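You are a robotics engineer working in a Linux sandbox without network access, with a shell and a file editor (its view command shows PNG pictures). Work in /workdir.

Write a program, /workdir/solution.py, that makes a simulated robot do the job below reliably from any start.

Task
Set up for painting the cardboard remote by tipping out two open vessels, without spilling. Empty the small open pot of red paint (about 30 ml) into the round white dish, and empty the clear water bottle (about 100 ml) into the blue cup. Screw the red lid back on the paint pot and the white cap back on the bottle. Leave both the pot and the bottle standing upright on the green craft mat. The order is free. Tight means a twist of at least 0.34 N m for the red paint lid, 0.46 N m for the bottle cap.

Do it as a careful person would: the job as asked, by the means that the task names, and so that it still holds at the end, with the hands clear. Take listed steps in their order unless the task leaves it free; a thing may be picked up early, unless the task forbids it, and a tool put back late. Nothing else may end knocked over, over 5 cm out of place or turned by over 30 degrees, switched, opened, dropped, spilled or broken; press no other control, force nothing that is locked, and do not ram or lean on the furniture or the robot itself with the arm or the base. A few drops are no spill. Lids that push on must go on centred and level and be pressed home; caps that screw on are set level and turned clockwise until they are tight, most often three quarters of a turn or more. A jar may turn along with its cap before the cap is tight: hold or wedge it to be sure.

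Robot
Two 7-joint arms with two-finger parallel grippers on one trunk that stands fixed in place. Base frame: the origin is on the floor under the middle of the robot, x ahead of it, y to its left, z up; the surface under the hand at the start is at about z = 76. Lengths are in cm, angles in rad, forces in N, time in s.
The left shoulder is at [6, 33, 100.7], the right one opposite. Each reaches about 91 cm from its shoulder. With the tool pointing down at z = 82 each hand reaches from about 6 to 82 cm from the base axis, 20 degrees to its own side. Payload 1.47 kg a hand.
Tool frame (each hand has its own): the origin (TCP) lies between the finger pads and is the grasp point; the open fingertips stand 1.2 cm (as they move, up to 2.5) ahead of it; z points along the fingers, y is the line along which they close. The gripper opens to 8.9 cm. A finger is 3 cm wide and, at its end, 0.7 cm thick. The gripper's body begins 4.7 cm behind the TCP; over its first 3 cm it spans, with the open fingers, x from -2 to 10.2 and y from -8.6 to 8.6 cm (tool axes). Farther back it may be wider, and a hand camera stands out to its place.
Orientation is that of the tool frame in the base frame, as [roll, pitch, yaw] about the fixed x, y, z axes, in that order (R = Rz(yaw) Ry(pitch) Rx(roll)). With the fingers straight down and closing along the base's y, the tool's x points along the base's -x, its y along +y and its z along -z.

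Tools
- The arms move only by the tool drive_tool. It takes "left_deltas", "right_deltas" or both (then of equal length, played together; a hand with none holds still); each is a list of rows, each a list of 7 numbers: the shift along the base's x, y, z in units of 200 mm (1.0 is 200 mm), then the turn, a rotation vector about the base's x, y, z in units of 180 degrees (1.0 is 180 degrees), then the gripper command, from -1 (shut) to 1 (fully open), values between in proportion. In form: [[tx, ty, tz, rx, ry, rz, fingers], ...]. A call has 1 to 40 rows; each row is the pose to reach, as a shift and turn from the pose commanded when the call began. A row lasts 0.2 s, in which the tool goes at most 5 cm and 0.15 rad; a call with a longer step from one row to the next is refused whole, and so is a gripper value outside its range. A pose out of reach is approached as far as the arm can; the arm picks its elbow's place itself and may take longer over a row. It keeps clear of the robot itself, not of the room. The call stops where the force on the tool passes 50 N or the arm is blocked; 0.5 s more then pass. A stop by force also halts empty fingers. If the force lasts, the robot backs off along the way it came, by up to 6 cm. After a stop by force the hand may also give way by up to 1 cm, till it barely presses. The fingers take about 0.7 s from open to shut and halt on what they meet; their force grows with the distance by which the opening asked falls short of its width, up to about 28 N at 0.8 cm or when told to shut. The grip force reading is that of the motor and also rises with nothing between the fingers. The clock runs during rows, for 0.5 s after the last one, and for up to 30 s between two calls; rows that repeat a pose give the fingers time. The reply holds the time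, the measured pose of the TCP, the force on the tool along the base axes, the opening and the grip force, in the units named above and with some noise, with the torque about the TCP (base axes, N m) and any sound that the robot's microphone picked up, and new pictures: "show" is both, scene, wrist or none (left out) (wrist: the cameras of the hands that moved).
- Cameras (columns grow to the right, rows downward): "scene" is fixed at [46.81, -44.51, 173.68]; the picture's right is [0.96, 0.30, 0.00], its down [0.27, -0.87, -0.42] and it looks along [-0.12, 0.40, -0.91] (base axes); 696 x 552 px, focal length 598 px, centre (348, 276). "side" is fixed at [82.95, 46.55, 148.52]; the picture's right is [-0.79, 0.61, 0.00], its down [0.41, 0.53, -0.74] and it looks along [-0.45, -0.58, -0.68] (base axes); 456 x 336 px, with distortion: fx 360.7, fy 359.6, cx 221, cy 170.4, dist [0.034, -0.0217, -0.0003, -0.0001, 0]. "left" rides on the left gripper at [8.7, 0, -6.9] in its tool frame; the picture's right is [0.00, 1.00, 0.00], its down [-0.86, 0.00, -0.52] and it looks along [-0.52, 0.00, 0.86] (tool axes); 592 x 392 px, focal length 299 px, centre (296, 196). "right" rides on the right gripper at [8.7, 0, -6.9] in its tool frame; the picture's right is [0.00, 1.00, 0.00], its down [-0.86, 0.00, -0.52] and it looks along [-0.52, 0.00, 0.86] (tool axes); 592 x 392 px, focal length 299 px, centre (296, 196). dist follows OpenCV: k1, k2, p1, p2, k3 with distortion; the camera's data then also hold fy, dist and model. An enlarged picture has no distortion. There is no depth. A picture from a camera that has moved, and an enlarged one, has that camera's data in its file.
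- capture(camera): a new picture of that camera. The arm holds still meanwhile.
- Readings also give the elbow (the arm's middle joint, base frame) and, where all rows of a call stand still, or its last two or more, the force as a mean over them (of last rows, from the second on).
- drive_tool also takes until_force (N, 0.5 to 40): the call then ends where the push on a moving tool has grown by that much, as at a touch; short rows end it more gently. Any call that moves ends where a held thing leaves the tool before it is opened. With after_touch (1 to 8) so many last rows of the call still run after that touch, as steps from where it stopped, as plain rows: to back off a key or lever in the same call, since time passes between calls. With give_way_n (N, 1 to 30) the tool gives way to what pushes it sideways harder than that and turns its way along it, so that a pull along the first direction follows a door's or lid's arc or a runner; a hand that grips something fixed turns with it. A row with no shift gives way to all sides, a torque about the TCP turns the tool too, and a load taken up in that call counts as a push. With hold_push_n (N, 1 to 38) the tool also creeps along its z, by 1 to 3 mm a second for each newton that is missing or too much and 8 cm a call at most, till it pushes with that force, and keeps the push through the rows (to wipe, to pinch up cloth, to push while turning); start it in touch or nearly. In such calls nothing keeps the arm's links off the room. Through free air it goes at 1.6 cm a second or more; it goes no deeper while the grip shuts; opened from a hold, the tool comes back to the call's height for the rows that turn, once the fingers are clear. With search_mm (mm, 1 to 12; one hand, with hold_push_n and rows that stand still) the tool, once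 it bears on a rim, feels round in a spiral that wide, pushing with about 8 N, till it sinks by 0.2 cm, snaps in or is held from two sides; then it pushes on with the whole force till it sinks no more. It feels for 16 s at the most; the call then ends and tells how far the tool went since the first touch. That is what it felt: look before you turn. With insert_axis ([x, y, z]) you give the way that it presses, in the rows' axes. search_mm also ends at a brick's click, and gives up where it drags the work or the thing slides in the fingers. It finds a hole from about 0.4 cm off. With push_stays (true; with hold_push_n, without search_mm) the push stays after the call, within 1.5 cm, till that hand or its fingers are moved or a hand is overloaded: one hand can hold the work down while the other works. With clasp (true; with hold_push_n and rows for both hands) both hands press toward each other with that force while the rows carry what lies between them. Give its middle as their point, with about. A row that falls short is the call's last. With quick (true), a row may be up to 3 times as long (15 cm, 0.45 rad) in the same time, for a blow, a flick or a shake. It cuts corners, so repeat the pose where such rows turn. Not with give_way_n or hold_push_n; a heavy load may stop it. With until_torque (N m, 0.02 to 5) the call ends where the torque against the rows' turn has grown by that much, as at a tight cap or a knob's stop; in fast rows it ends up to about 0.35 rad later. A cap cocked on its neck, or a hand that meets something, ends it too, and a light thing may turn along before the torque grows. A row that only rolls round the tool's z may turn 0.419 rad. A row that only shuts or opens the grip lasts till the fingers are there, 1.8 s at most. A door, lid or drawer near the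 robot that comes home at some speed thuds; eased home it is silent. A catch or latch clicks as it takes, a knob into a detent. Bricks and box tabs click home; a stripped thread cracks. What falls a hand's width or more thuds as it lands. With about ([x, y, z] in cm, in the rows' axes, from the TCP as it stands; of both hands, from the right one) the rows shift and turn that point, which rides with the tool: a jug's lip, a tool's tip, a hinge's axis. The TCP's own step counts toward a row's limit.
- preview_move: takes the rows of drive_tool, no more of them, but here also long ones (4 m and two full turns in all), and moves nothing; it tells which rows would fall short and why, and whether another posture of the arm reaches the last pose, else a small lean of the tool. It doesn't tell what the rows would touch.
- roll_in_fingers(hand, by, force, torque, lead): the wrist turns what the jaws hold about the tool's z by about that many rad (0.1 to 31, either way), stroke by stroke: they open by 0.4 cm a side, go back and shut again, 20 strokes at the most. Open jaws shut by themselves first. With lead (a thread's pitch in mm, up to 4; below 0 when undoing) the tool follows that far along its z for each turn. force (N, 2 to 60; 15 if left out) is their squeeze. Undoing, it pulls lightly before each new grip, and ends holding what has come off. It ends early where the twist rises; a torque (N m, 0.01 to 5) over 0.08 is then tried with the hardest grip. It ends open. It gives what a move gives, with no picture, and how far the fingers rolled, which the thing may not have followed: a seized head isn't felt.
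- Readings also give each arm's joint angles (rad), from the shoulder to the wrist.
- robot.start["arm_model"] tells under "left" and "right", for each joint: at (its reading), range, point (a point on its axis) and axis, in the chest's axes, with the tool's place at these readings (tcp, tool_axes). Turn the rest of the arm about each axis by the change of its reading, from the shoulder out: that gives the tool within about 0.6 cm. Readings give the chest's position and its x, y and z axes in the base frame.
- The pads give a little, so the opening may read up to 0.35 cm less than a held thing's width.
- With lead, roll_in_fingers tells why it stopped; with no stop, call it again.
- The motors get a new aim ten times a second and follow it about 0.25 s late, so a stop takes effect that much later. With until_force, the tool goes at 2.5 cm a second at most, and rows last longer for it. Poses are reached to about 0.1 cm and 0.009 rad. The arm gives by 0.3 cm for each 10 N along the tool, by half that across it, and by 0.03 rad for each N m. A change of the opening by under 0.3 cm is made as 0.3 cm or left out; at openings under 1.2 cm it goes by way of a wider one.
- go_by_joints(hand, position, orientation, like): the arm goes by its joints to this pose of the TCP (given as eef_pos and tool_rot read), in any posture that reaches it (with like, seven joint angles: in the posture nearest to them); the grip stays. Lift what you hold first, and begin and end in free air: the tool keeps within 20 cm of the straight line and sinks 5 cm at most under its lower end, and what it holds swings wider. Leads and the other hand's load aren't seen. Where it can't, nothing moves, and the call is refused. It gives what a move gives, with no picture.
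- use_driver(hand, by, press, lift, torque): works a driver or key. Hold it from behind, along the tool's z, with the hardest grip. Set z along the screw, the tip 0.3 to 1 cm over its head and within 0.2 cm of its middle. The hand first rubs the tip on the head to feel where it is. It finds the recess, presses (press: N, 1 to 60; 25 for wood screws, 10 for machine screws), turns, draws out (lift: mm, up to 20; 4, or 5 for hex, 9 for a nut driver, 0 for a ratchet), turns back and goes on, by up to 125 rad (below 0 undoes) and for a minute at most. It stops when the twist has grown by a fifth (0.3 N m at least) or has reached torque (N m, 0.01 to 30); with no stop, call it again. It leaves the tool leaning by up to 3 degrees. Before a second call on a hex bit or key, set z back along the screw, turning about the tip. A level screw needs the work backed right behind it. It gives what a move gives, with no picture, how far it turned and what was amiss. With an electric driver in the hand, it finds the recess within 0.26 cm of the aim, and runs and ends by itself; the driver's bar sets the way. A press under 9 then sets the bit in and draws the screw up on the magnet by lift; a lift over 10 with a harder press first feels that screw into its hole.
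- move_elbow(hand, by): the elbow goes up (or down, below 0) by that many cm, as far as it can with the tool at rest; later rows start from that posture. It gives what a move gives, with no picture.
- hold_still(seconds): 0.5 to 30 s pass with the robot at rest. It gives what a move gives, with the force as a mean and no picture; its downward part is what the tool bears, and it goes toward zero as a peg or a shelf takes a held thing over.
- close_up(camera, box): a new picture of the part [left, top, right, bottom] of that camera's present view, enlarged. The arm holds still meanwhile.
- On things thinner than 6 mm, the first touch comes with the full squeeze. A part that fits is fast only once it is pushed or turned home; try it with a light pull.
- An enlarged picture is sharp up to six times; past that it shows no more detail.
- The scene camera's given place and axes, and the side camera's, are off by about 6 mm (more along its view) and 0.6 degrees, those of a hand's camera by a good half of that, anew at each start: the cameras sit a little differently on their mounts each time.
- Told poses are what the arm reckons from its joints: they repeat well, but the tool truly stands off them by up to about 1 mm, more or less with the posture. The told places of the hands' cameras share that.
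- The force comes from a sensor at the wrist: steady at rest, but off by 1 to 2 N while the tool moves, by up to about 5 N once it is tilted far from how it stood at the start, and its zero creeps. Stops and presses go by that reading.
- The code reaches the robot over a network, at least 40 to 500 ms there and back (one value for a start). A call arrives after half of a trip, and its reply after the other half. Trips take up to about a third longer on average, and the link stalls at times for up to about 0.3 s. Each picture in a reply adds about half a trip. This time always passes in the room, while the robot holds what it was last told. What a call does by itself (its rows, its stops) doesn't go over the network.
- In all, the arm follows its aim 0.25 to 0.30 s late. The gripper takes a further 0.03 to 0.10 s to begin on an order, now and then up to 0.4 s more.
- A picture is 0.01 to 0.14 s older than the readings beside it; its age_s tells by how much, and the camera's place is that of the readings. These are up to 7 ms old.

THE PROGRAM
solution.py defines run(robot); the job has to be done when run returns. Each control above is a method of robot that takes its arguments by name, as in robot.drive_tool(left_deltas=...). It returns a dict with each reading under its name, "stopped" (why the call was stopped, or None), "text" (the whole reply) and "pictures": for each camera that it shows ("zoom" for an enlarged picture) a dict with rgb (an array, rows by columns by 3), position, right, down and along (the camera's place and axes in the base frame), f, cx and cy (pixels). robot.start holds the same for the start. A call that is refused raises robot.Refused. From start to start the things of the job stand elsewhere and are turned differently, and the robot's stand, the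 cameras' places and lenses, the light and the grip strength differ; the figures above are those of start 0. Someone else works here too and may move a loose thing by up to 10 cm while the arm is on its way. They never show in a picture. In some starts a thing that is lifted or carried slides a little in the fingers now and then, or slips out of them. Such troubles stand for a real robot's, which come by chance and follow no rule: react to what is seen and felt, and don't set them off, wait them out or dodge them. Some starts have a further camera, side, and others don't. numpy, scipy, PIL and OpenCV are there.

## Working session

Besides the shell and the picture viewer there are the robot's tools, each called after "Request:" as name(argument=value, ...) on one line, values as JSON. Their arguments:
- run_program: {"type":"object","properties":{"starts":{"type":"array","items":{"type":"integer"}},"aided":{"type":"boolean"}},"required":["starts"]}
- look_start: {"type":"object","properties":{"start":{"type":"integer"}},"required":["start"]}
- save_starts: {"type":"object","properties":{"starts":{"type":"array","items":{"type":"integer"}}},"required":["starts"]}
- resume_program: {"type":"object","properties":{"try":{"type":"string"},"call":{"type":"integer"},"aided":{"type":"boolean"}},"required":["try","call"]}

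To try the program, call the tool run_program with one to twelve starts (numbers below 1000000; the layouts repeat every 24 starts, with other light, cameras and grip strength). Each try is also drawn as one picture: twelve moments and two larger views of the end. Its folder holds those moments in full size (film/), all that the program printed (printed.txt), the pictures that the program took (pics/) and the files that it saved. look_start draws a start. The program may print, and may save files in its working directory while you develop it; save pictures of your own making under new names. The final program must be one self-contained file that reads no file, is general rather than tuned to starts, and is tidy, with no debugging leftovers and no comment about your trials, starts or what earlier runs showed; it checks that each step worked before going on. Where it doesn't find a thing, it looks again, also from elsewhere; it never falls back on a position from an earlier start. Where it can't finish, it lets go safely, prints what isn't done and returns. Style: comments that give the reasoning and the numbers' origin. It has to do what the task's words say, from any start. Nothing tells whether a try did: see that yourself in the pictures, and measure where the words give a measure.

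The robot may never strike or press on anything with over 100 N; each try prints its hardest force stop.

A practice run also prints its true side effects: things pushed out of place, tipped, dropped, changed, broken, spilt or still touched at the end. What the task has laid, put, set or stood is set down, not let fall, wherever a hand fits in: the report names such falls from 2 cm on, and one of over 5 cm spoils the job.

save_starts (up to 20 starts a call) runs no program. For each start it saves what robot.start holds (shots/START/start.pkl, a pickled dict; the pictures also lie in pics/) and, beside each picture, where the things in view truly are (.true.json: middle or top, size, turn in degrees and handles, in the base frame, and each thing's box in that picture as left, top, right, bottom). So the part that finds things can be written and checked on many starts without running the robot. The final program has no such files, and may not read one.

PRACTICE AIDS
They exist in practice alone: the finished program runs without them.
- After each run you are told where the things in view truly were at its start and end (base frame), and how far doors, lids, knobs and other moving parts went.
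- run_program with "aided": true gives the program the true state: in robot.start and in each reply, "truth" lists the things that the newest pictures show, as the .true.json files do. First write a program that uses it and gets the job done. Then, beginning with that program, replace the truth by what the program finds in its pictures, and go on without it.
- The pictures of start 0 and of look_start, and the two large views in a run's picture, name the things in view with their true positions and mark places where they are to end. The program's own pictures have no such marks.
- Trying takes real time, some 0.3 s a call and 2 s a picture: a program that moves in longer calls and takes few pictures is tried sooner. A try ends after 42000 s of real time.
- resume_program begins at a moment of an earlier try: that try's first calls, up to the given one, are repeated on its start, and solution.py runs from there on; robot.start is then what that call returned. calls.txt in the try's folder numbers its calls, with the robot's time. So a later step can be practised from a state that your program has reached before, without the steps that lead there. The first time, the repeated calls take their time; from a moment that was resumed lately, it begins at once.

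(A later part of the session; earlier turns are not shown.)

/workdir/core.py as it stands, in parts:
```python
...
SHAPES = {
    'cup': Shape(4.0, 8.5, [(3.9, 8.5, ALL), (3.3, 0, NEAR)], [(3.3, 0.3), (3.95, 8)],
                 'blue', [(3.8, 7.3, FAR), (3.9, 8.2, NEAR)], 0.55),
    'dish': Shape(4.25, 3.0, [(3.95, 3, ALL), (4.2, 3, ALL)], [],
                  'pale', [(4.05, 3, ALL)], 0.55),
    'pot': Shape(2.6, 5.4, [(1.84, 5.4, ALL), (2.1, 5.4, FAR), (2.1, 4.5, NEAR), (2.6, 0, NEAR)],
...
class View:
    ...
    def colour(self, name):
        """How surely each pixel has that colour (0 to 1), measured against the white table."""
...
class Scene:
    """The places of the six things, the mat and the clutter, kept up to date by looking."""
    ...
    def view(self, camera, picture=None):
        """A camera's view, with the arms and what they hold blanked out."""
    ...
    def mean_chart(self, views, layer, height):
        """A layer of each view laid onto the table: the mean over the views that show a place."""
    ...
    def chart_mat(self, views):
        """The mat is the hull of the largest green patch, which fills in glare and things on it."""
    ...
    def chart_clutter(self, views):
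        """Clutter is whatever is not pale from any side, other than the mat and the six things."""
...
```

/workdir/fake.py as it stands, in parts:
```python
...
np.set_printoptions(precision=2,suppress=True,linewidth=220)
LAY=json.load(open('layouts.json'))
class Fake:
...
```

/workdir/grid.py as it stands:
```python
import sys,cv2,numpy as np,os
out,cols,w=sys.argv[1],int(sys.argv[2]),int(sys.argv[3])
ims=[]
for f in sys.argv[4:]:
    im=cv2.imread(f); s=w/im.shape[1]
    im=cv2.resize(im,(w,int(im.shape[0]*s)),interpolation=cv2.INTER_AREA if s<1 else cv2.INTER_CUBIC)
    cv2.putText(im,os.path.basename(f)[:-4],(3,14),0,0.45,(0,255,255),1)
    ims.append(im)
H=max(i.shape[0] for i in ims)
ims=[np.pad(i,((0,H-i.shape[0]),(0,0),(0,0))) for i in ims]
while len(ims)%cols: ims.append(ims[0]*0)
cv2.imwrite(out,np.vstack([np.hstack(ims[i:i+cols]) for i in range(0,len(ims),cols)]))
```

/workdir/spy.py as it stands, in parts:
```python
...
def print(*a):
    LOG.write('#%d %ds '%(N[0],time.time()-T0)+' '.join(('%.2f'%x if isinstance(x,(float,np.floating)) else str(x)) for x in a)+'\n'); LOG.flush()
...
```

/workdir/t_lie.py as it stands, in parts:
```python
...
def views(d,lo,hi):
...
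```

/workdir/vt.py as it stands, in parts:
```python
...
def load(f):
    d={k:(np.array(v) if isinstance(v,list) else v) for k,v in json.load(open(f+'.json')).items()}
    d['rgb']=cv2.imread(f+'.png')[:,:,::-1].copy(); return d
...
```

Request:
run_program(starts=[80,81,82,83,84,85,86,87,88,89,90,91])

```text
start 80: the program ran to its end; ended at 467 s after 266 calls; force stops 0; side effects: none; picture: runs/032_start80/film.png
truly, at the start (base frame, cm): red paint pot middle [47.7, 16.3, 78.7], turned -152.0 degrees; mixing dish middle [38.0, -7.8, 77.5], turned -139.0 degrees; green craft mat top [63.3, -4.7, 76.3], turned -93.0 degrees; water bottle middle [27.6, -41.5, 84.4], turned 79.0 degrees; brush water cup middle [27.3, -24.1, 80.3], turned 109.0 degrees; red paint lid middle [31.5, 11.7, 76.6], turned -93.0 degrees; bottle cap middle [52.7, -29.3, 76.8], turned -93.0 degrees; green craft mat middle [63.3, -4.7, 76.1], turned -94.0 degrees; card offcut middle [58.5, 16.9, 76.5], turned 37.0 degrees; remote shell middle [60.2, -49.2, 77.7], turned -71.0 degrees; cover panel middle [57.6, -49.5, 76.1], turned -71.0 degrees; open glue tube middle [52.2, -54.7, 76.3], turned 156.0 degrees
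truly, at the end (base frame, cm): red paint pot middle [56.8, 3.0, 79.0], turned 147.0 degrees; mixing dish middle [38.0, -7.8, 77.5], turned -139.0 degrees; green craft mat top [63.3, -4.7, 76.3], turned -93.0 degrees; water bottle middle [60.5, -14.7, 84.7], turned -16.0 degrees; brush water cup middle [27.3, -24.1, 80.3], turned 109.0 degrees; bottle cap middle [60.5, -14.7, 92.7], turned 120.0 degrees; card offcut middle [57.6, 21.1, 76.5], turned -68.0 degrees
All done.

start 81: the program ran to its end; ended at 478 s after 263 calls; force stops 0; side effects: none; picture: runs/032_start81/film.png
truly, at the start (base frame, cm): red paint pot middle [31.7, 31.8, 78.7], turned 70.0 degrees; mixing dish middle [48.5, 28.6, 77.5], turned 38.0 degrees; green craft mat top [68.3, 9.0, 76.3], turned -84.0 degrees; water bottle middle [36.4, -13.0, 84.4], turned 157.0 degrees; brush water cup middle [48.2, -1.9, 80.3], turned -25.0 degrees; red paint lid middle [34.3, 20.3, 76.6], turned -84.0 degrees
truly, at the end (base frame, cm): red paint pot middle [60.6, 15.1, 79.0], turned 17.0 degrees; mixing dish middle [48.5, 28.6, 77.5], turned 38.0 degrees; green craft mat top [68.3, 9.0, 76.3], turned -84.0 degrees; water bottle middle [63.2, -2.1, 84.7], turned 38.0 degrees; brush water cup middle [48.2, -1.9, 80.3], turned -25.0 degrees; red paint lid middle [60.6, 15.1, 81.5], turned 56.0 degrees; card offcut middle [58.6, 33.6, 76.5], turned -59.0 degrees; bottle cap middle [63.2, -2.1, 92.7], turned 150.0 degrees; card offcut middle [60.2, 29.6, 76.5], turned 46.0 degrees
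All done.

start 82: the program ran to its end; ended at 465 s after 261 calls; force stops 0; side effects: none; picture: runs/032_start82/film.png
truly, at the start (base frame, cm): red paint pot middle [47.3, 26.5, 78.7], turned 20.0 degrees; mixing dish middle [49.0, 4.3, 77.5], turned -90.0 degrees; green craft mat top [66.4, 0.7, 76.3], turned -95.0 degrees; water bottle middle [33.7, -16.6, 84.4], turned 145.0 degrees; brush water cup middle [38.1, 2.3, 80.3], turned 7.0 degrees; red paint lid middle [35.3, 18.5, 76.6], turned -95.0 degrees; bottle cap middle [54.8, -23.4, 76.8], turned -95.0 degrees
truly, at the end (base frame, cm): red paint pot middle [60.7, 9.6, 79.0], turned -30.0 degrees; mixing dish middle [49.0, 4.3, 77.5], turned -90.0 degrees; green craft mat top [66.4, 0.7, 76.3], turned -95.0 degrees; water bottle middle [58.9, -8.6, 84.7], turned 2.0 degrees; brush water cup middle [38.1, 2.3, 80.3], turned 7.0 degrees; bottle cap middle [58.9, -8.6, 92.7], turned 142.0 degrees
All done.

start 83: the program ran to its end; ended at 492 s after 264 calls; force stops 0; side effects: none; picture: runs/032_start83/film.png
truly, at the start (base frame, cm): red paint pot middle [40.6, 19.4, 78.7], turned 0.0 degrees; mixing dish middle [43.3, 0.3, 77.5], turned 6.0 degrees; green craft mat top [61.6, -7.9, 76.3], turned -96.0 degrees; water bottle middle [39.5, -51.4, 84.4], turned 10.0 degrees; brush water cup middle [26.8, -11.7, 80.3], turned 20.0 degrees; red paint lid middle [30.7, 10.3, 76.6], turned -96.0 degrees; card offcut middle [57.9, 14.0, 76.5], turned 34.0 degrees; card offcut middle [57.2, 18.2, 76.5], turned -71.0 degrees; card offcut middle [62.0, 13.3, 76.5], turned -26.0 degrees; scrap tray middle [61.4, 15.8, 77.5], turned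 -96.0 degrees; card offcut middle [60.3, 17.1, 76.5], turned -116.0 degrees; bottle cap middle [49.7, -31.8, 76.8], turned -96.0 degrees; green craft mat middle [61.6, -7.9, 76.1], turned -97.0 degrees; card offcut middle [63.8, 17.9, 76.5], turned 4.0 degrees; card offcut middle [65.1, 14.9, 76.5], turned 119.0 degrees; remote shell middle [56.0, -52.1, 77.7], turned -74.0 degrees
truly, at the end (base frame, cm): red paint pot middle [56.0, 0.9, 79.0], turned -37.0 degrees; mixing dish middle [43.3, 0.3, 77.5], turned 6.0 degrees; green craft mat top [61.6, -7.9, 76.3], turned -96.0 degrees; water bottle middle [54.0, -16.4, 84.7], turned -54.0 degrees; brush water cup middle [26.8, -11.7, 80.3], turned 20.0 degrees; bottle cap middle [54.0, -16.4, 92.7], turned 132.0 degrees
truly, parts that move: glue timer dial turns from 0 (shut) to 355 (open) degrees: 0 at the start, 0 to 0 on the way, 0 at the end
All done.

start 84: the program ran to its end; ended at 488 s after 259 calls; force stops 0; side effects: none; picture: runs/032_start84/film.png
truly, at the start (base frame, cm): red paint pot middle [42.4, 28.6, 78.7], turned 91.0 degrees; mixing dish middle [32.4, 31.5, 77.5], turned 86.0 degrees; green craft mat top [62.4, 8.2, 76.3], turned -87.0 degrees; water bottle middle [37.0, -15.4, 84.4], turned -75.0 degrees; brush water cup middle [33.2, -3.6, 80.3], turned -62.0 degrees; red paint lid middle [29.0, 21.2, 76.6], turned -87.0 degrees; card offcut middle [55.3, 29.2, 76.5], turned 43.0 degrees; card offcut middle [53.9, 33.2, 76.5], turned -62.0 degrees; bottle cap middle [54.4, -17.3, 76.8], turned -87.0 degrees
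truly, at the end (base frame, cm): red paint pot middle [58.3, 20.4, 79.0], turned -7.0 degrees; mixing dish middle [32.4, 31.5, 77.5], turned 86.0 degrees; green craft mat top [62.4, 8.2, 76.3], turned -87.0 degrees; water bottle middle [56.6, -1.9, 84.7], turned -169.0 degrees; brush water cup middle [33.2, -3.6, 80.3], turned -62.0 degrees; red paint lid middle [58.3, 20.4, 81.5], turned 0.0 degrees; bottle cap middle [56.6, -1.9, 92.7], turned 122.0 degrees; card offcut middle [53.9, 33.2, 76.5], turned -62.0 degrees; card offcut middle [55.3, 29.2, 76.5], turned 43.0 degrees; card offcut middle [57.2, 32.6, 76.5], turned -107.0 degrees; scrap tray middle [58.5, 31.5, 77.5], turned -87.0 degrees; card offcut middle [59.4, 29.2, 76.5], turned -17.0 degrees; open glue tube middle [56.4, -42.7, 76.3], turned 162.0 degrees; card offcut middle [60.5, 34.0, 76.5], turned 13.0 degrees
All done.

start 85: the program ran to its end; ended at 480 s after 263 calls; force stops 0; side effects: none; picture: runs/032_start85/film.png
truly, at the start (base frame, cm): red paint pot middle [26.4, 29.3, 78.7], turned 115.0 degrees; mixing dish middle [37.5, 18.6, 77.5], turned 97.0 degrees; green craft mat top [58.7, 2.5, 76.3], turned 91.0 degrees; water bottle middle [36.3, 0.6, 84.4], turned -107.0 degrees; brush water cup middle [26.4, -4.3, 80.3], turned -88.0 degrees; red paint lid middle [27.3, 16.9, 76.6], turned -83.0 degrees; bottle cap middle [55.0, -20.0, 76.8], turned -83.0 degrees; green craft mat middle [58.7, 2.5, 76.1], turned 90.0 degrees; card offcut middle [53.1, 26.5, 76.5], turned 47.0 degrees; card offcut middle [51.5, 30.4, 76.5], turned -58.0 degrees
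truly, at the end (base frame, cm): red paint pot middle [52.3, 13.6, 79.0], turned 51.0 degrees; mixing dish middle [37.5, 18.6, 77.5], turned 97.0 degrees; green craft mat top [58.7, 2.5, 76.3], turned 91.0 degrees; water bottle middle [52.6, -4.9, 84.7], turned 174.0 degrees; brush water cup middle [26.4, -4.3, 80.3], turned -88.0 degrees; bottle cap middle [52.6, -4.9, 92.7], turned 140.0 degrees; red paint lid middle [52.3, 13.6, 81.5], turned 100.0 degrees; card offcut middle [51.5, 30.4, 76.5], turned -58.0 degrees; card offcut middle [53.1, 26.5, 76.5], turned 47.0 degrees; card offcut middle [54.8, 30.0, 76.5], turned -103.0 degrees; scrap tray middle [56.1, 29.0, 77.5], turned -83.0 degrees; card offcut middle [57.2, 26.7, 76.5], turned -13.0 degrees; card offcut middle [58.0, 31.6, 76.5], turned 17.0 degrees; card offcut middle [59.9, 28.9, 76.5], turned 132.0 degrees
All done.

start 86: the program ran to its end; ended at 462 s after 255 calls; force stops 0; side effects: none; picture: runs/032_start86/film.png
truly, at the start (base frame, cm): red paint pot middle [46.0, 17.0, 78.7], turned -48.0 degrees; mixing dish middle [31.0, 4.1, 77.5], turned -17.0 degrees; green craft mat top [62.8, -5.3, 76.3], turned -97.0 degrees; water bottle middle [34.1, -37.3, 84.4], turned 36.0 degrees; brush water cup middle [28.5, -10.0, 80.3], turned 82.0 degrees; red paint lid middle [32.3, 13.5, 76.6], turned -97.0 degrees; bottle cap middle [50.3, -29.0, 76.8], turned -97.0 degrees
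truly, at the end (base frame, cm): red paint pot middle [57.3, 3.9, 79.0], turned -92.0 degrees; mixing dish middle [31.0, 4.1, 77.5], turned -17.0 degrees; green craft mat top [62.8, -5.3, 76.3], turned -97.0 degrees; water bottle middle [55.2, -14.2, 84.7], turned -21.0 degrees; brush water cup middle [28.5, -10.0, 80.3], turned 82.0 degrees; bottle cap middle [55.2, -14.2, 92.7], turned 153.0 degrees
All done.

start 87: the program ran to its end; ended at 516 s after 282 calls; force stops 0; side effects: shell tipped; shell was pushed out of place; picture: runs/032_start87/film.png
truly, at the start (base frame, cm): red paint pot middle [29.8, 29.9, 78.7], turned -126.0 degrees; mixing dish middle [39.3, 3.0, 77.5], turned 98.0 degrees; green craft mat top [60.1, 0.9, 76.3], turned -74.0 degrees; water bottle middle [44.4, -35.2, 84.4], turned -180.0 degrees; brush water cup middle [40.7, -10.1, 80.3], turned -98.0 degrees; bottle cap middle [56.1, -19.9, 76.8], turned -83.0 degrees; red paint lid middle [28.4, 17.0, 76.6], turned -83.0 degrees; card offcut middle [54.2, 26.6, 76.5], turned 47.0 degrees; green craft mat middle [60.1, 0.9, 76.1], turned -75.0 degrees
truly, at the end (base frame, cm): red paint pot middle [49.9, 8.7, 79.0], turned 142.0 degrees; mixing dish middle [39.3, 3.0, 77.5], turned 98.0 degrees; green craft mat top [60.1, 0.9, 76.3], turned -74.0 degrees; water bottle middle [64.7, -7.6, 84.7], turned 101.0 degrees; brush water cup middle [40.7, -10.1, 80.3], turned -98.0 degrees; card offcut middle [52.6, 30.5, 76.5], turned -58.0 degrees; bottle cap middle [64.7, -7.6, 92.7], turned -177.0 degrees; card offcut middle [54.2, 26.6, 76.5], turned 47.0 degrees; red paint lid middle [49.9, 8.7, 81.5], turned -12.0 degrees; card offcut middle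 [55.9, 30.1, 76.5], turned -103.0 degrees; scrap tray middle [57.2, 29.1, 77.5], turned -83.0 degrees; card offcut middle [58.3, 26.8, 76.5], turned -13.0 degrees; card offcut middle [59.1, 31.7, 76.5], turned 17.0 degrees; card offcut middle [61.0, 29.0, 76.5], turned 132.0 degrees
All done.

start 88: the program ran to its end; ended at 693 s after 315 calls; force stops 0; side effects: none; picture: runs/032_start88/film.png
truly, at the start (base frame, cm): red paint pot middle [38.3, 21.7, 78.7], turned -110.0 degrees; mixing dish middle [42.0, -3.9, 77.5], turned -175.0 degrees; green craft mat top [65.6, -7.9, 76.3], turned -96.0 degrees; water bottle middle [45.6, -29.3, 84.4], turned 165.0 degrees; brush water cup middle [38.6, -17.1, 80.3], turned -146.0 degrees; red paint lid middle [34.7, 10.2, 76.6], turned -96.0 degrees
truly, at the end (base frame, cm): red paint pot middle [59.1, 0.3, 79.0], turned -163.0 degrees; mixing dish middle [42.0, -3.9, 77.5], turned -175.0 degrees; green craft mat top [65.7, -7.9, 76.3], turned -96.0 degrees; water bottle middle [61.7, -17.3, 84.7], turned 67.0 degrees; brush water cup middle [38.6, -17.1, 80.3], turned -146.0 degrees; bottle cap middle [61.7, -17.3, 92.7], turned -160.0 degrees
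Looking again: the cap has slid in the right hand.
All done.

start 89: the program ran to its end; ended at 540 s after 262 calls; force stops 0; side effects: none; picture: runs/032_start89/film.png
truly, at the start (base frame, cm): red paint pot middle [52.5, 27.9, 78.7], turned 136.0 degrees; mixing dish middle [49.0, 14.3, 77.5], turned 177.0 degrees; green craft mat top [69.9, 3.7, 76.3], turned -92.0 degrees; water bottle middle [38.8, -5.1, 84.4], turned 95.0 degrees; brush water cup middle [50.8, -5.2, 80.3], turned 117.0 degrees; red paint lid middle [37.8, 19.5, 76.6], turned -92.0 degrees
truly, at the end (base frame, cm): red paint pot middle [63.2, 9.1, 79.0], turned 57.0 degrees; mixing dish middle [49.0, 14.3, 77.5], turned 177.0 degrees; green craft mat top [69.9, 3.7, 76.3], turned -92.0 degrees; water bottle middle [63.1, -6.0, 84.7], turned 9.0 degrees; brush water cup middle [50.8, -5.2, 80.3], turned 117.0 degrees; bottle cap middle [63.1, -6.0, 92.7], turned 148.0 degrees
All done.

start 90: the program ran to its end; ended at 563 s after 308 calls; force stops 0; side effects: none; picture: runs/032_start90/film.png
truly, at the start (base frame, cm): red paint pot middle [46.7, 28.0, 78.7], turned 126.0 degrees; mixing dish middle [48.6, -11.3, 77.5], turned 7.0 degrees; green craft mat top [65.4, -1.8, 76.3], turned -92.0 degrees; water bottle middle [44.2, -35.7, 84.4], turned 49.0 degrees; brush water cup middle [36.3, -16.1, 80.3], turned 79.0 degrees; red paint lid middle [33.4, 14.3, 76.6], turned -92.0 degrees; bottle cap middle [55.1, -26.4, 76.8], turned -92.0 degrees; card offcut middle [60.3, 19.8, 76.5], turned 38.0 degrees; card offcut middle [59.3, 23.9, 76.5], turned -67.0 degrees; card offcut middle [64.4, 19.4, 76.5],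 turned -22.0 degrees; scrap tray middle [63.6, 21.8, 77.5], turned -92.0 degrees; card offcut middle [62.5, 23.0, 76.5], turned -112.0 degrees
truly, at the end (base frame, cm): red paint pot middle [59.1, 5.9, 79.0], turned 64.0 degrees; mixing dish middle [48.6, -11.3, 77.5], turned 7.0 degrees; green craft mat top [65.4, -1.7, 76.3], turned -92.0 degrees; water bottle middle [64.8, -12.4, 84.7], turned 32.0 degrees; brush water cup middle [36.3, -16.1, 80.3], turned 79.0 degrees; bottle cap middle [64.8, -12.4, 92.7], turned 116.0 degrees; card offcut middle [59.3, 23.9, 76.5], turned -67.0 degrees
truly, parts that move: glue timer dial turns from 0 (shut) to 355 (open) degrees: 0 at the start, 0 to 0 on the way, 0 at the end
Looking again: the bottle has slid in the right hand.
All done.

start 91: the program ran to its end; ended at 556 s after 263 calls; force stops 0; side effects: none; picture: runs/032_start91/film.png
truly, at the start (base frame, cm): red paint pot middle [32.2, 27.7, 78.7], turned 178.0 degrees; mixing dish middle [45.5, 28.8, 77.5], turned -63.0 degrees; green craft mat top [58.6, 0.5, 76.3], turned 102.0 degrees; water bottle middle [39.4, -22.7, 84.4], turned 172.0 degrees; brush water cup middle [35.1, -8.8, 80.3], turned 54.0 degrees; red paint lid middle [30.9, 19.3, 76.6], turned -88.0 degrees; bottle cap middle [55.2, -20.0, 76.8], turned -88.0 degrees
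truly, at the end (base frame, cm): red paint pot middle [50.5, 10.1, 79.0], turned 101.0 degrees; mixing dish middle [45.5, 28.8, 77.5], turned -63.0 degrees; green craft mat top [58.6, 0.5, 76.3], turned 102.0 degrees; water bottle middle [53.4, -4.8, 84.7], turned 82.0 degrees; brush water cup middle [35.1, -8.8, 80.3], turned 54.0 degrees; bottle cap middle [53.4, -4.8, 92.7], turned 137.0 degrees; red paint lid middle [50.5, 10.1, 81.5], turned 42.0 degrees; card offcut middle [56.2, 30.6, 76.5], turned -63.0 degrees; card offcut middle [57.4, 26.5, 76.5], turned 42.0 degrees; card offcut middle [59.4, 29.9, 76.5], turned -108.0 degrees; scrap tray middle [60.7, 28.7, 77.5], turned -88.0 degrees; open glue tube middle [56.5, -45.4, 76.3], turned 160.0 degrees
All done.
```

View /workdir/runs/032_start87/film.png

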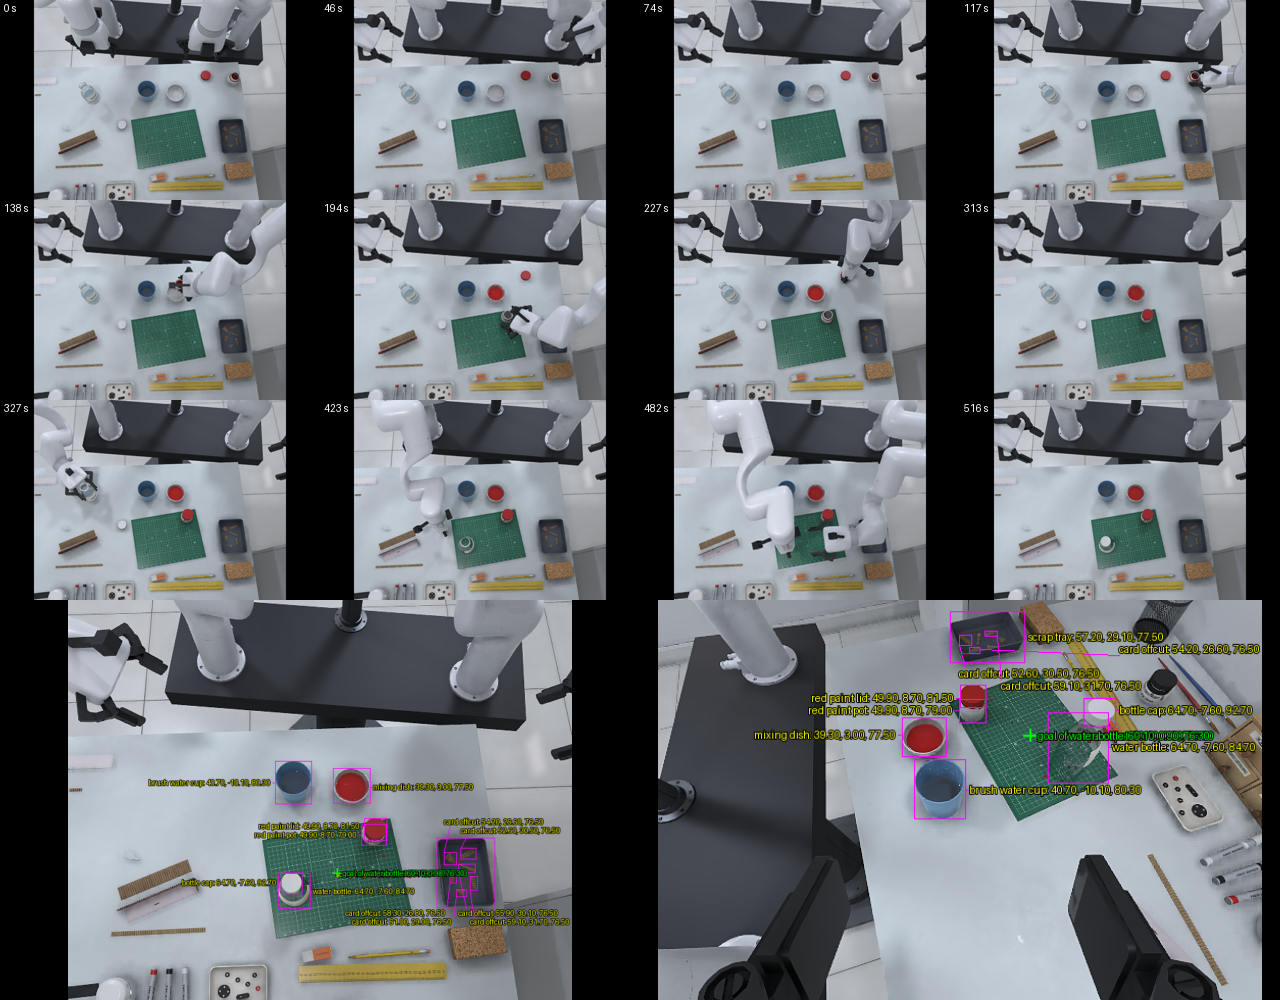

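```bash
cd /workdir; cp solution.py tmp/solution_v32.py; ls runs/032_start87 runs/032_start87/film; ls runs/032_start87/pics | grep png | tr '\n' ' '; awk '$4!="drive_tool"{printf "%s:%s:%s ",$1,$2,substr($4,1,4)}' runs/032_start87/calls.txt
```

```text
runs/032_start87:
calls.txt
film
film.png
pics
printed.txt
solution.py

runs/032_start87/film:
00_0s.png
01_46s.png
02_74s.png
03_117s.png
04_138s.png
05_194s.png
06_227s.png
07_313s.png
08_327s.png
09_423s.png
10_482s.png
11_516s.png
000_left.png 000_right.png 000_scene.png 000_side.png 008_left.png 010_left.png 014_right.png 017_right.png 019_scene.png 020_right.png 021_left.png 022_side.png 025_left.png 027_left.png 030_left.png 034_right.png 036_right.png 039_right.png 042_scene.png 043_right.png 044_left.png 045_side.png 048_scene.png 049_right.png 050_left.png 051_side.png 053_scene.png 054_right.png 055_left.png 056_side.png 058_scene.png 059_right.png 060_left.png 061_side.png 064_left.png 065_scene.png 066_right.png 067_left.png 068_side.png 070_left.png 072_scene.png 073_right.png 074_left.png 075_side.png 077_left.png 078_scene.png 079_right.png 080_left.png 081_side.png 101_zoom.png 102_left.png 103_scene.png 104_right.png 105_left.png 106_side.png 117_scene.png 118_right.png 119_left.png 120_side.png 121_zoom.png 123_zoom.png 131_left.png 132_scene.png 133_right.png 134_left.png 135_side.png 138_scene.png 139_right.png 140_left.png 141_side.png 142_zoom.png 144_zoom.png 146_left.png 184_scene.png 185_right.png 186_left.png 187_side.png 189_scene.png 190_right.png 191_left.png 192_side.png 194_scene.png 195_right.png 196_left.png 197_side.png 200_right.png 201_scene.png 202_right.png 203_left.png 204_side.png 206_right.png 207_scene.png 208_right.png 209_left.png 210_side.png 224_right.png 225_scene.png 226_right.png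 227_left.png 228_side.png 238_scene.png 239_right.png 240_left.png 241_side.png 242_zoom.png 244_zoom.png 251_right.png 252_scene.png 253_right.png 254_left.png 255_side.png 258_scene.png 259_right.png 260_left.png 261_side.png 262_zoom.png 264_zoom.png 266_right.png 298_left.png 300_left.png 304_right.png 306_right.png 308_scene.png 309_right.png 310_left.png 311_side.png 3:5.8:go_b 4:7.9:go_b 6:11.7:capt 8:14.2:capt 11:22.6:capt 13:25.0:capt 15:29.7:capt 16:29.8:capt 17:29.8:capt 18:29.9:capt 20:45.8:capt 22:48.7:capt 24:53.9:capt 27:61.4:capt 29:63.4:capt 31:67.9:capt 33:73.7:capt 34:73.7:capt 35:73.8:capt 36:73.9:capt 37:105.3:go_b 38:105.3:capt 39:105.4:capt 40:105.5:capt 41:105.5:capt 43:109.2:capt 44:109.3:capt 45:109.3:capt 46:109.4:capt 48:112.0:capt 49:112.1:capt 50:112.2:capt 51:112.2:capt 54:116.8:capt 55:117.1:capt 56:117.2:capt 57:117.2:capt 58:117.3:capt 60:123.3:capt 61:123.6:capt 62:123.7:capt 63:123.7:capt 64:123.8:capt 66:129.6:capt 67:129.9:capt 68:130.0:capt 69:130.0:capt 70:130.1:capt 71:132.3:hold 72:133.4:hold 73:134.4:hold 79:169.9:hold 82:180.8:hold 83:181.8:hold 84:182.9:hold 85:182.9:clos 86:183.0:capt 87:183.3:capt 88:183.4:capt 89:183.5:capt 90:183.5:capt 96:201.7:go_b 99:208.1:capt 100:208.2:capt 101:208.3:capt 102:208.3:capt 103:209.8:clos 105:215.4:clos 112:226.5:capt 113:226.6:capt 114:226.7:capt 115:226.8:capt 116:226.9:capt 119:237.2:capt 120:237.3:capt 121:237.4:capt 122:237.4:capt 123:238.6:clos 125:244.3:clos 127:246.1:capt 140:279.6:go_b 144:286.9:hold 154:304.6:go_b 157:312.9:go_b 159:316.0:go_b 160:316.1:capt 161:316.1:capt 162:316.2:capt 163:316.3:capt 165:319.7:capt 166:319.8:capt 167:319.9:capt 168:319.9:capt 170:322.3:capt 171:322.4:capt 172:322.5:capt 173:322.6:capt 176:327.0:capt 177:327.3:capt 178:327.4:capt 179:327.4:capt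 180:327.5:capt 182:336.3:capt 183:336.7:capt 184:336.7:capt 185:336.8:capt 186:336.9:capt 187:338.9:hold 188:339.9:hold 189:341.0:hold 193:363.3:hold 196:372.9:hold 197:373.9:hold 198:375.0:hold 199:375.0:capt 200:375.2:capt 201:375.3:capt 202:375.4:capt 203:375.5:capt 209:399.9:go_b 212:405.9:capt 213:405.9:capt 214:406.0:capt 215:406.1:capt 216:407.1:clos 218:412.8:clos 225:423.0:capt 226:423.2:capt 227:423.2:capt 228:423.3:capt 229:423.4:capt 232:431.9:capt 233:432.0:capt 234:432.1:capt 235:432.2:capt 236:433.1:clos 238:438.8:clos 240:440.8:capt 252:468.5:go_b 256:475.4:hold 264:487.0:go_b 267:494.6:go_b 270:499.6:capt 272:502.0:capt 275:510.6:capt 277:512.4:capt 279:516.2:capt 280:516.3:capt 281:516.4:capt 282:516.5:capt 
```

```bash
cd /workdir && P=runs/032_start87/pics; python grid.py tmp/g.png 3 560 $P/201_scene.png $P/207_scene.png $P/225_scene.png $P/238_scene.png $P/210_side.png $P/228_side.png; cat $P/226_right.json | head -c 600; grep -o '"name": "remote shell"[^}]*' shots/15/pics/*.true.json | head -2; python - <<'EOF'
import json,glob
seen={}
for f in glob.glob('/workdir/shots/*/pics/*.true.json'):
    d=json.load(open(f))
    for t in (d if isinstance(d,list) else d.get('things',[])):
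        seen.setdefault(t['name'],t)
for k,t in seen.items(): print(k,{a:t[a] for a in t if a in('centre','size','top')})
EOF
```

```text
{"position": [45.26, -23.69, 96.52], "right": [0.342, 0.9397, -0.0027], "down": [0.5905, -0.2171, -0.7774], "along": [-0.731, 0.2643, -0.6291], "f": 299.0, "cx": 296.0, "cy": 196.0, "age_s": 0.048}red paint pot {'centre': [40.0, 40.6, 78.7], 'size': [5.2, 5.2, 5.4]}
mixing dish {'centre': [42.5, 28.5, 77.5], 'size': [8.5, 8.3, 3.0]}
green craft mat {'top': [65.5, 7.9, 76.3], 'size': [29.0, 21.0]}
water bottle {'centre': [51.7, -18.7, 84.4], 'size': [6.4, 6.4, 16.8]}
brush water cup {'centre': [38.6, -8.3, 80.3], 'size': [8.0, 7.8, 8.5]}
red paint lid {'centre': [34.1, 25.6, 76.6], 'size': [4.8, 4.7, 1.2]}
card offcut {'centre': [60.1, 34.5, 76.5], 'size': [2.6, 2.0, 0.2]}
scrap tray {'centre': [63.1, 36.9, 77.5], 'size': [11.0, 15.0, 3.0]}
bottle cap {'centre': [54.6, -22.7, 76.8], 'size': [3.8, 3.8, 1.6]}
open glue tube {'centre': [52.2, -54.7, 76.3], 'size': [1.9, 0.7, 4.1]}
cover panel {'centre': [57.6, -49.5, 76.1], 'size': [16.2, 3.0, 0.2]}
remote shell {'centre': [60.2, -49.2, 77.7], 'size': [17.7, 1.3, 3.4]}
```

View /workdir/tmp/g.png

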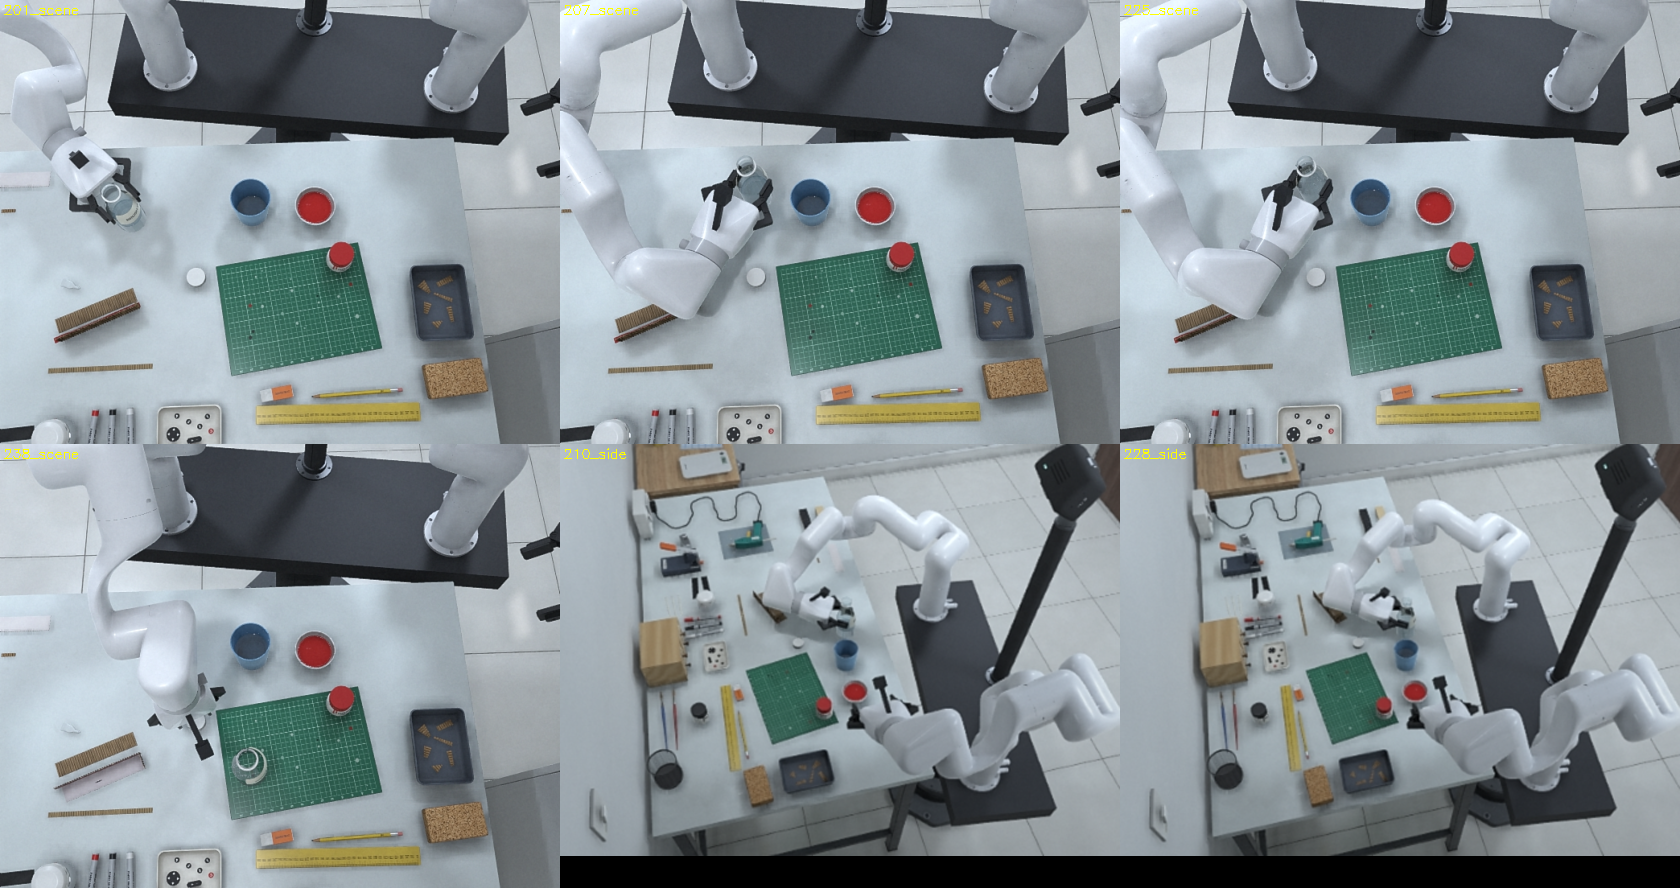

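```bash
cd /workdir && ls -t *.py | head -40; grep -l "chart_clutter" *.py; cat $(grep -l "chart_clutter" t_*.py | head -1) | head -60; cat runs/032_start87/pics/008_left.json; ls runs/031_start68
```

```text
solution.py
core.py
t_sw.py
fake.py
e13.py
st.py
t_inj.py
t_lie5.py
t_55.py
r2.py
r1.py
e12.py
t_lie4.py
t_lie3.py
spy.py
t_fall.py
e11.py
t_hand4.py
t_up.py
t_flip2.py
t_flip.py
e10.py
t_lie.py
t_lie2.py
t_l53.py
t_l20.py
dbg.py
t_hand2.py
t_hand3.py
inh.py
t_c.py
ed.py
t_hand.py
t_rim2.py
t_rim.py
ev.py
e9.py
res.py
t_pour.py
t_hold.py
core.py
r1.py
solution.py
t_lie4.py
from t_lie import *
V=views('runs/024_start14',456,486)
s=Scene.__new__(Scene); s.hands={}; s.mat=None; s.fallen={}; s.shapes={k:SHAPES[k] for k in ('cup','dish','lid','pot')}; s.places={'cup':np.array([28.5,-10]),'dish':np.array([31,4.1]),'lid':np.array([32.3,13.5])}
s.chart_mat(V); s.chart_clutter(V); t=time.time()
print(s.find_fallen('pot',V[-10:],GRID,np.arange(0,360,12)*DEG),s.fallen['pot'][0],s.fallen['pot'][1]/DEG,time.time()-t)
{"position": [41.41, 9.96, 121.57], "right": [-0.0012, -1.0, -0.0008], "down": [-0.9873, 0.0011, 0.1588], "along": [-0.1587, 0.001, -0.9873], "f": 299.0, "cx": 296.0, "cy": 196.0, "age_s": 0.047}calls.txt
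film
film.png
log.txt
pics
printed.txt
solution.py
```

```bash
cd /workdir && cat t_lie.py | head -40
```

```text
import sys,time,glob,vt
from core import *
def views(d,lo,hi):
    out=[]
    for f in sorted(glob.glob(d+'/pics/*.png')):
        n,c=f[:-4].split('/')[-1].split('_')
        if lo<=int(n)<=hi and c!='zoom':
            v0=View(vt.load(d+'/pics/000_'+c)); px=v0.project(at_height(GRID[30:100,40:240],TABLE)); W=np.median(v0.sample(v0.log,px)[v0.sample(v0.clear,px)>.99],0)
            v=View(vt.load(f[:-4]),W,c in('scene','side'))
            if not v.fixed: v.clear[250:,:190]=0; v.clear[250:,400:]=0
            out.append(v)
    return out
if __name__=='__main__':
  for d,lo,hi,c in (('runs/022_start45',248,279,(78.7,-8.5)),('runs/019_start29',454,466,(63.2,-2.2))):
    V=views(d,lo,hi); st=np.arange(-12,12.1,.4); xy=np.stack(np.meshgrid(st,st,indexing='ij'),-1)+c
    for near in (0,1):
        sh=SHAPES['bottle']; t=time.time(); R=[]
        sh=sh._replace(arcs=[(1.85,14.8,ALL),(3.2,5.5,ALL),(2.8,10,ALL)]+near*[(3.1,0,NEAR),(1.6,16.8,NEAR)],tints=[(2.2,6.5,ALL),(2,9,ALL)],usual=.3)
        for a in np.arange(0,360,6):
            ax=np.array([np.cos(a*DEG),np.sin(a*DEG),0])
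            fit=evidence(V,sh._replace(axis=ax),at_height(xy,79.5)-8.4*ax)[0]; R.append((fit.max(),a,*(peak(fit,xy)-c)))
        R.sort(reverse=True); print(d,len(V),near,'%.0fs'%(time.time()-t),np.round(R[:2],2).tolist(),[np.round(r,2).tolist() for r in R if abs(wrapped((r[1]-R[0][1])*DEG))>.5][:2])
```

```bash
cd /workdir && cat > t_cl.py <<'EOF'
from t_lie import *
import re
def truth(d):
    n=int(d.split('start')[1]); import json; return {k:np.array(v) for k,v in json.load(open('layouts.json'))[str(n%24)].items()}
ims=[]
for d in sys.argv[1:]:
    V=views(d,1,22); W=truth(d)
    s=Scene.__new__(Scene); s.hands={}; s.mat=None; s.fallen={}; s.shapes={k:SHAPES[k] for k in list(SHAPES)[:6]}; s.places={k:W[k] for k in s.shapes}
    s.chart_mat(V); s.chart_clutter(V)
    m=s.mean_chart(V,lambda view:1-view.colour('pale'),1.5)
    im=np.dstack([m*255]*3); im[s.clutter==0]*=[.3,.3,1]; im[s.mat>0]*=[.3,1,.3]
    im=cv2.resize(im.astype(np.uint8),None,fx=1.7,fy=1.7); cv2.putText(im,d[-2:],(5,20),0,.6,(0,255,255)); ims.append(im)
while len(ims)%3: ims.append(ims[0]*0)
cv2.imwrite('tmp/g.png',np.vstack([np.hstack(ims[i:i+3]) for i in range(0,len(ims),3)]))
EOF
python t_cl.py runs/032_start*
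```

```text
(no output)
```

View /workdir/tmp/g.png

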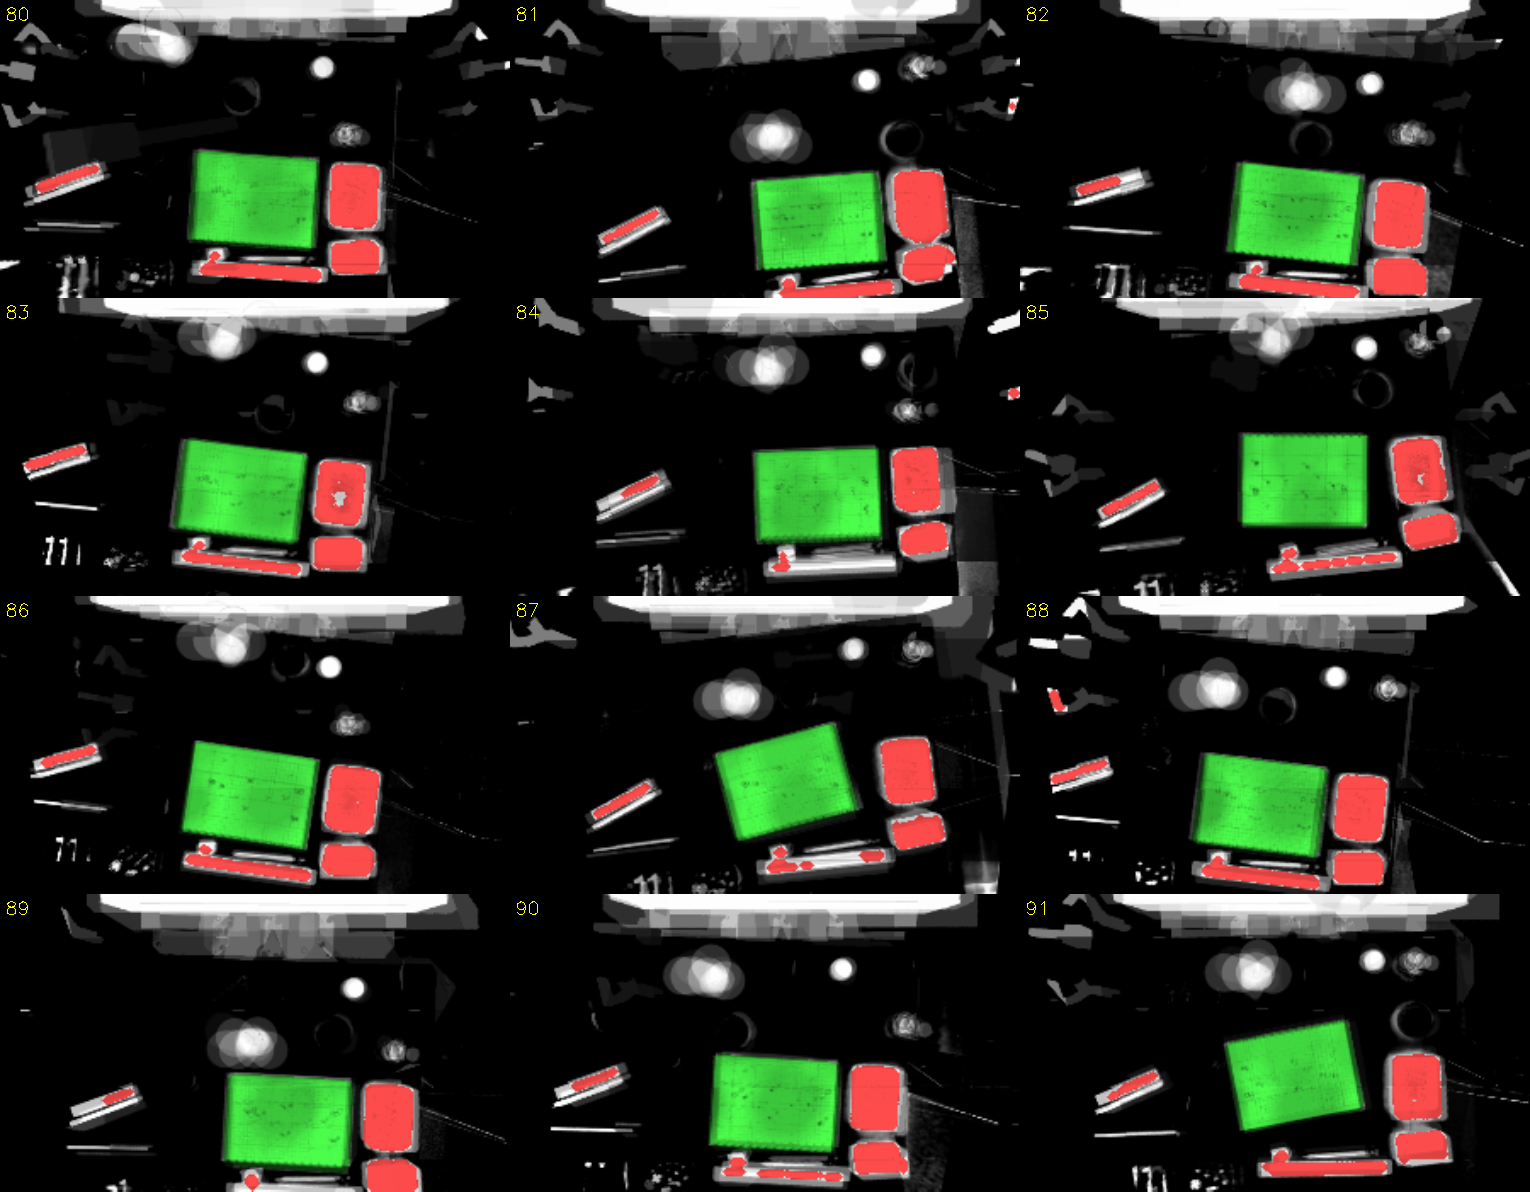

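```bash
cd /workdir && cat r1.py; cat r2.py | head -30; sed -n 196,212p runs/032_start87/calls.txt
```

```text
import pickle
def truth_scene(job):
    sc=job.scene; T=job.link.robot.T
    V=[sc.view(c) for c in sc.white]; sc.chart_mat(V)
    for k in sc.shapes:
        if k in T: sc.put(k,T[k]['centre'])
    sc.chart_clutter(V)
def run(robot):
    job=resumed(robot); sc=job.scene; top,holder=job.hands['left'],job.hands['right']; holder.key=holder.home.copy()
    top.load=CAPS['lid']; truth_scene(job); del sc.shapes['lid']; sc.places.pop('lid',0)
    print('top',top.key,top.q,'holder',holder.q)
    planner=Planner(holder,sc,'pot','lid'); core=np.array([b for b in hand_balls(5) if b[3]>2.2]); m,r=top.arm.balls(top.q[None],core); planner.other=m[0],r
    for re in planner.side_grasps(POT.hold,sc.on_floor(top.key[:2])+4.8*UP,10):
        k=holder.above(re.key); full=Planner(holder,sc,'pot','lid'); qs=route(holder.q,(re.q_above,10))[0]
        try: holder.swing(k,re.q_above); ok='ok'; q=holder.q; holder.swing(holder.home,holder.q_home)
        except Exception as e: ok=str(e); q=0
        print(re.mark,k[:3],k[3]/DEG,re.q_above,'room',full.room(qs,hand_balls(OPEN))[4:].round(1),ok[:30],np.abs(q-re.q_above).max())
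import pickle
def run(robot):
    pickle.dump({k:v for k,v in robot.start.items() if k!='pictures'},open('state.pkl','wb'))
    print(robot.start['right_joint angles'],robot.start['right_eef_pos'],robot.start['right_tool_rot'])
196 372.9 s hold_still
197 373.9 s hold_still
198 375.0 s hold_still
199 375.0 s capture
200 375.2 s capture
201 375.3 s capture
202 375.4 s capture
203 375.5 s capture
204 388.8 s drive_tool
205 392.1 s drive_tool
206 393.3 s drive_tool
207 395.1 s drive_tool
208 397.3 s drive_tool
209 399.9 s go_by_joints
210 401.0 s drive_tool
211 405.8 s drive_tool
212 405.9 s capture
```

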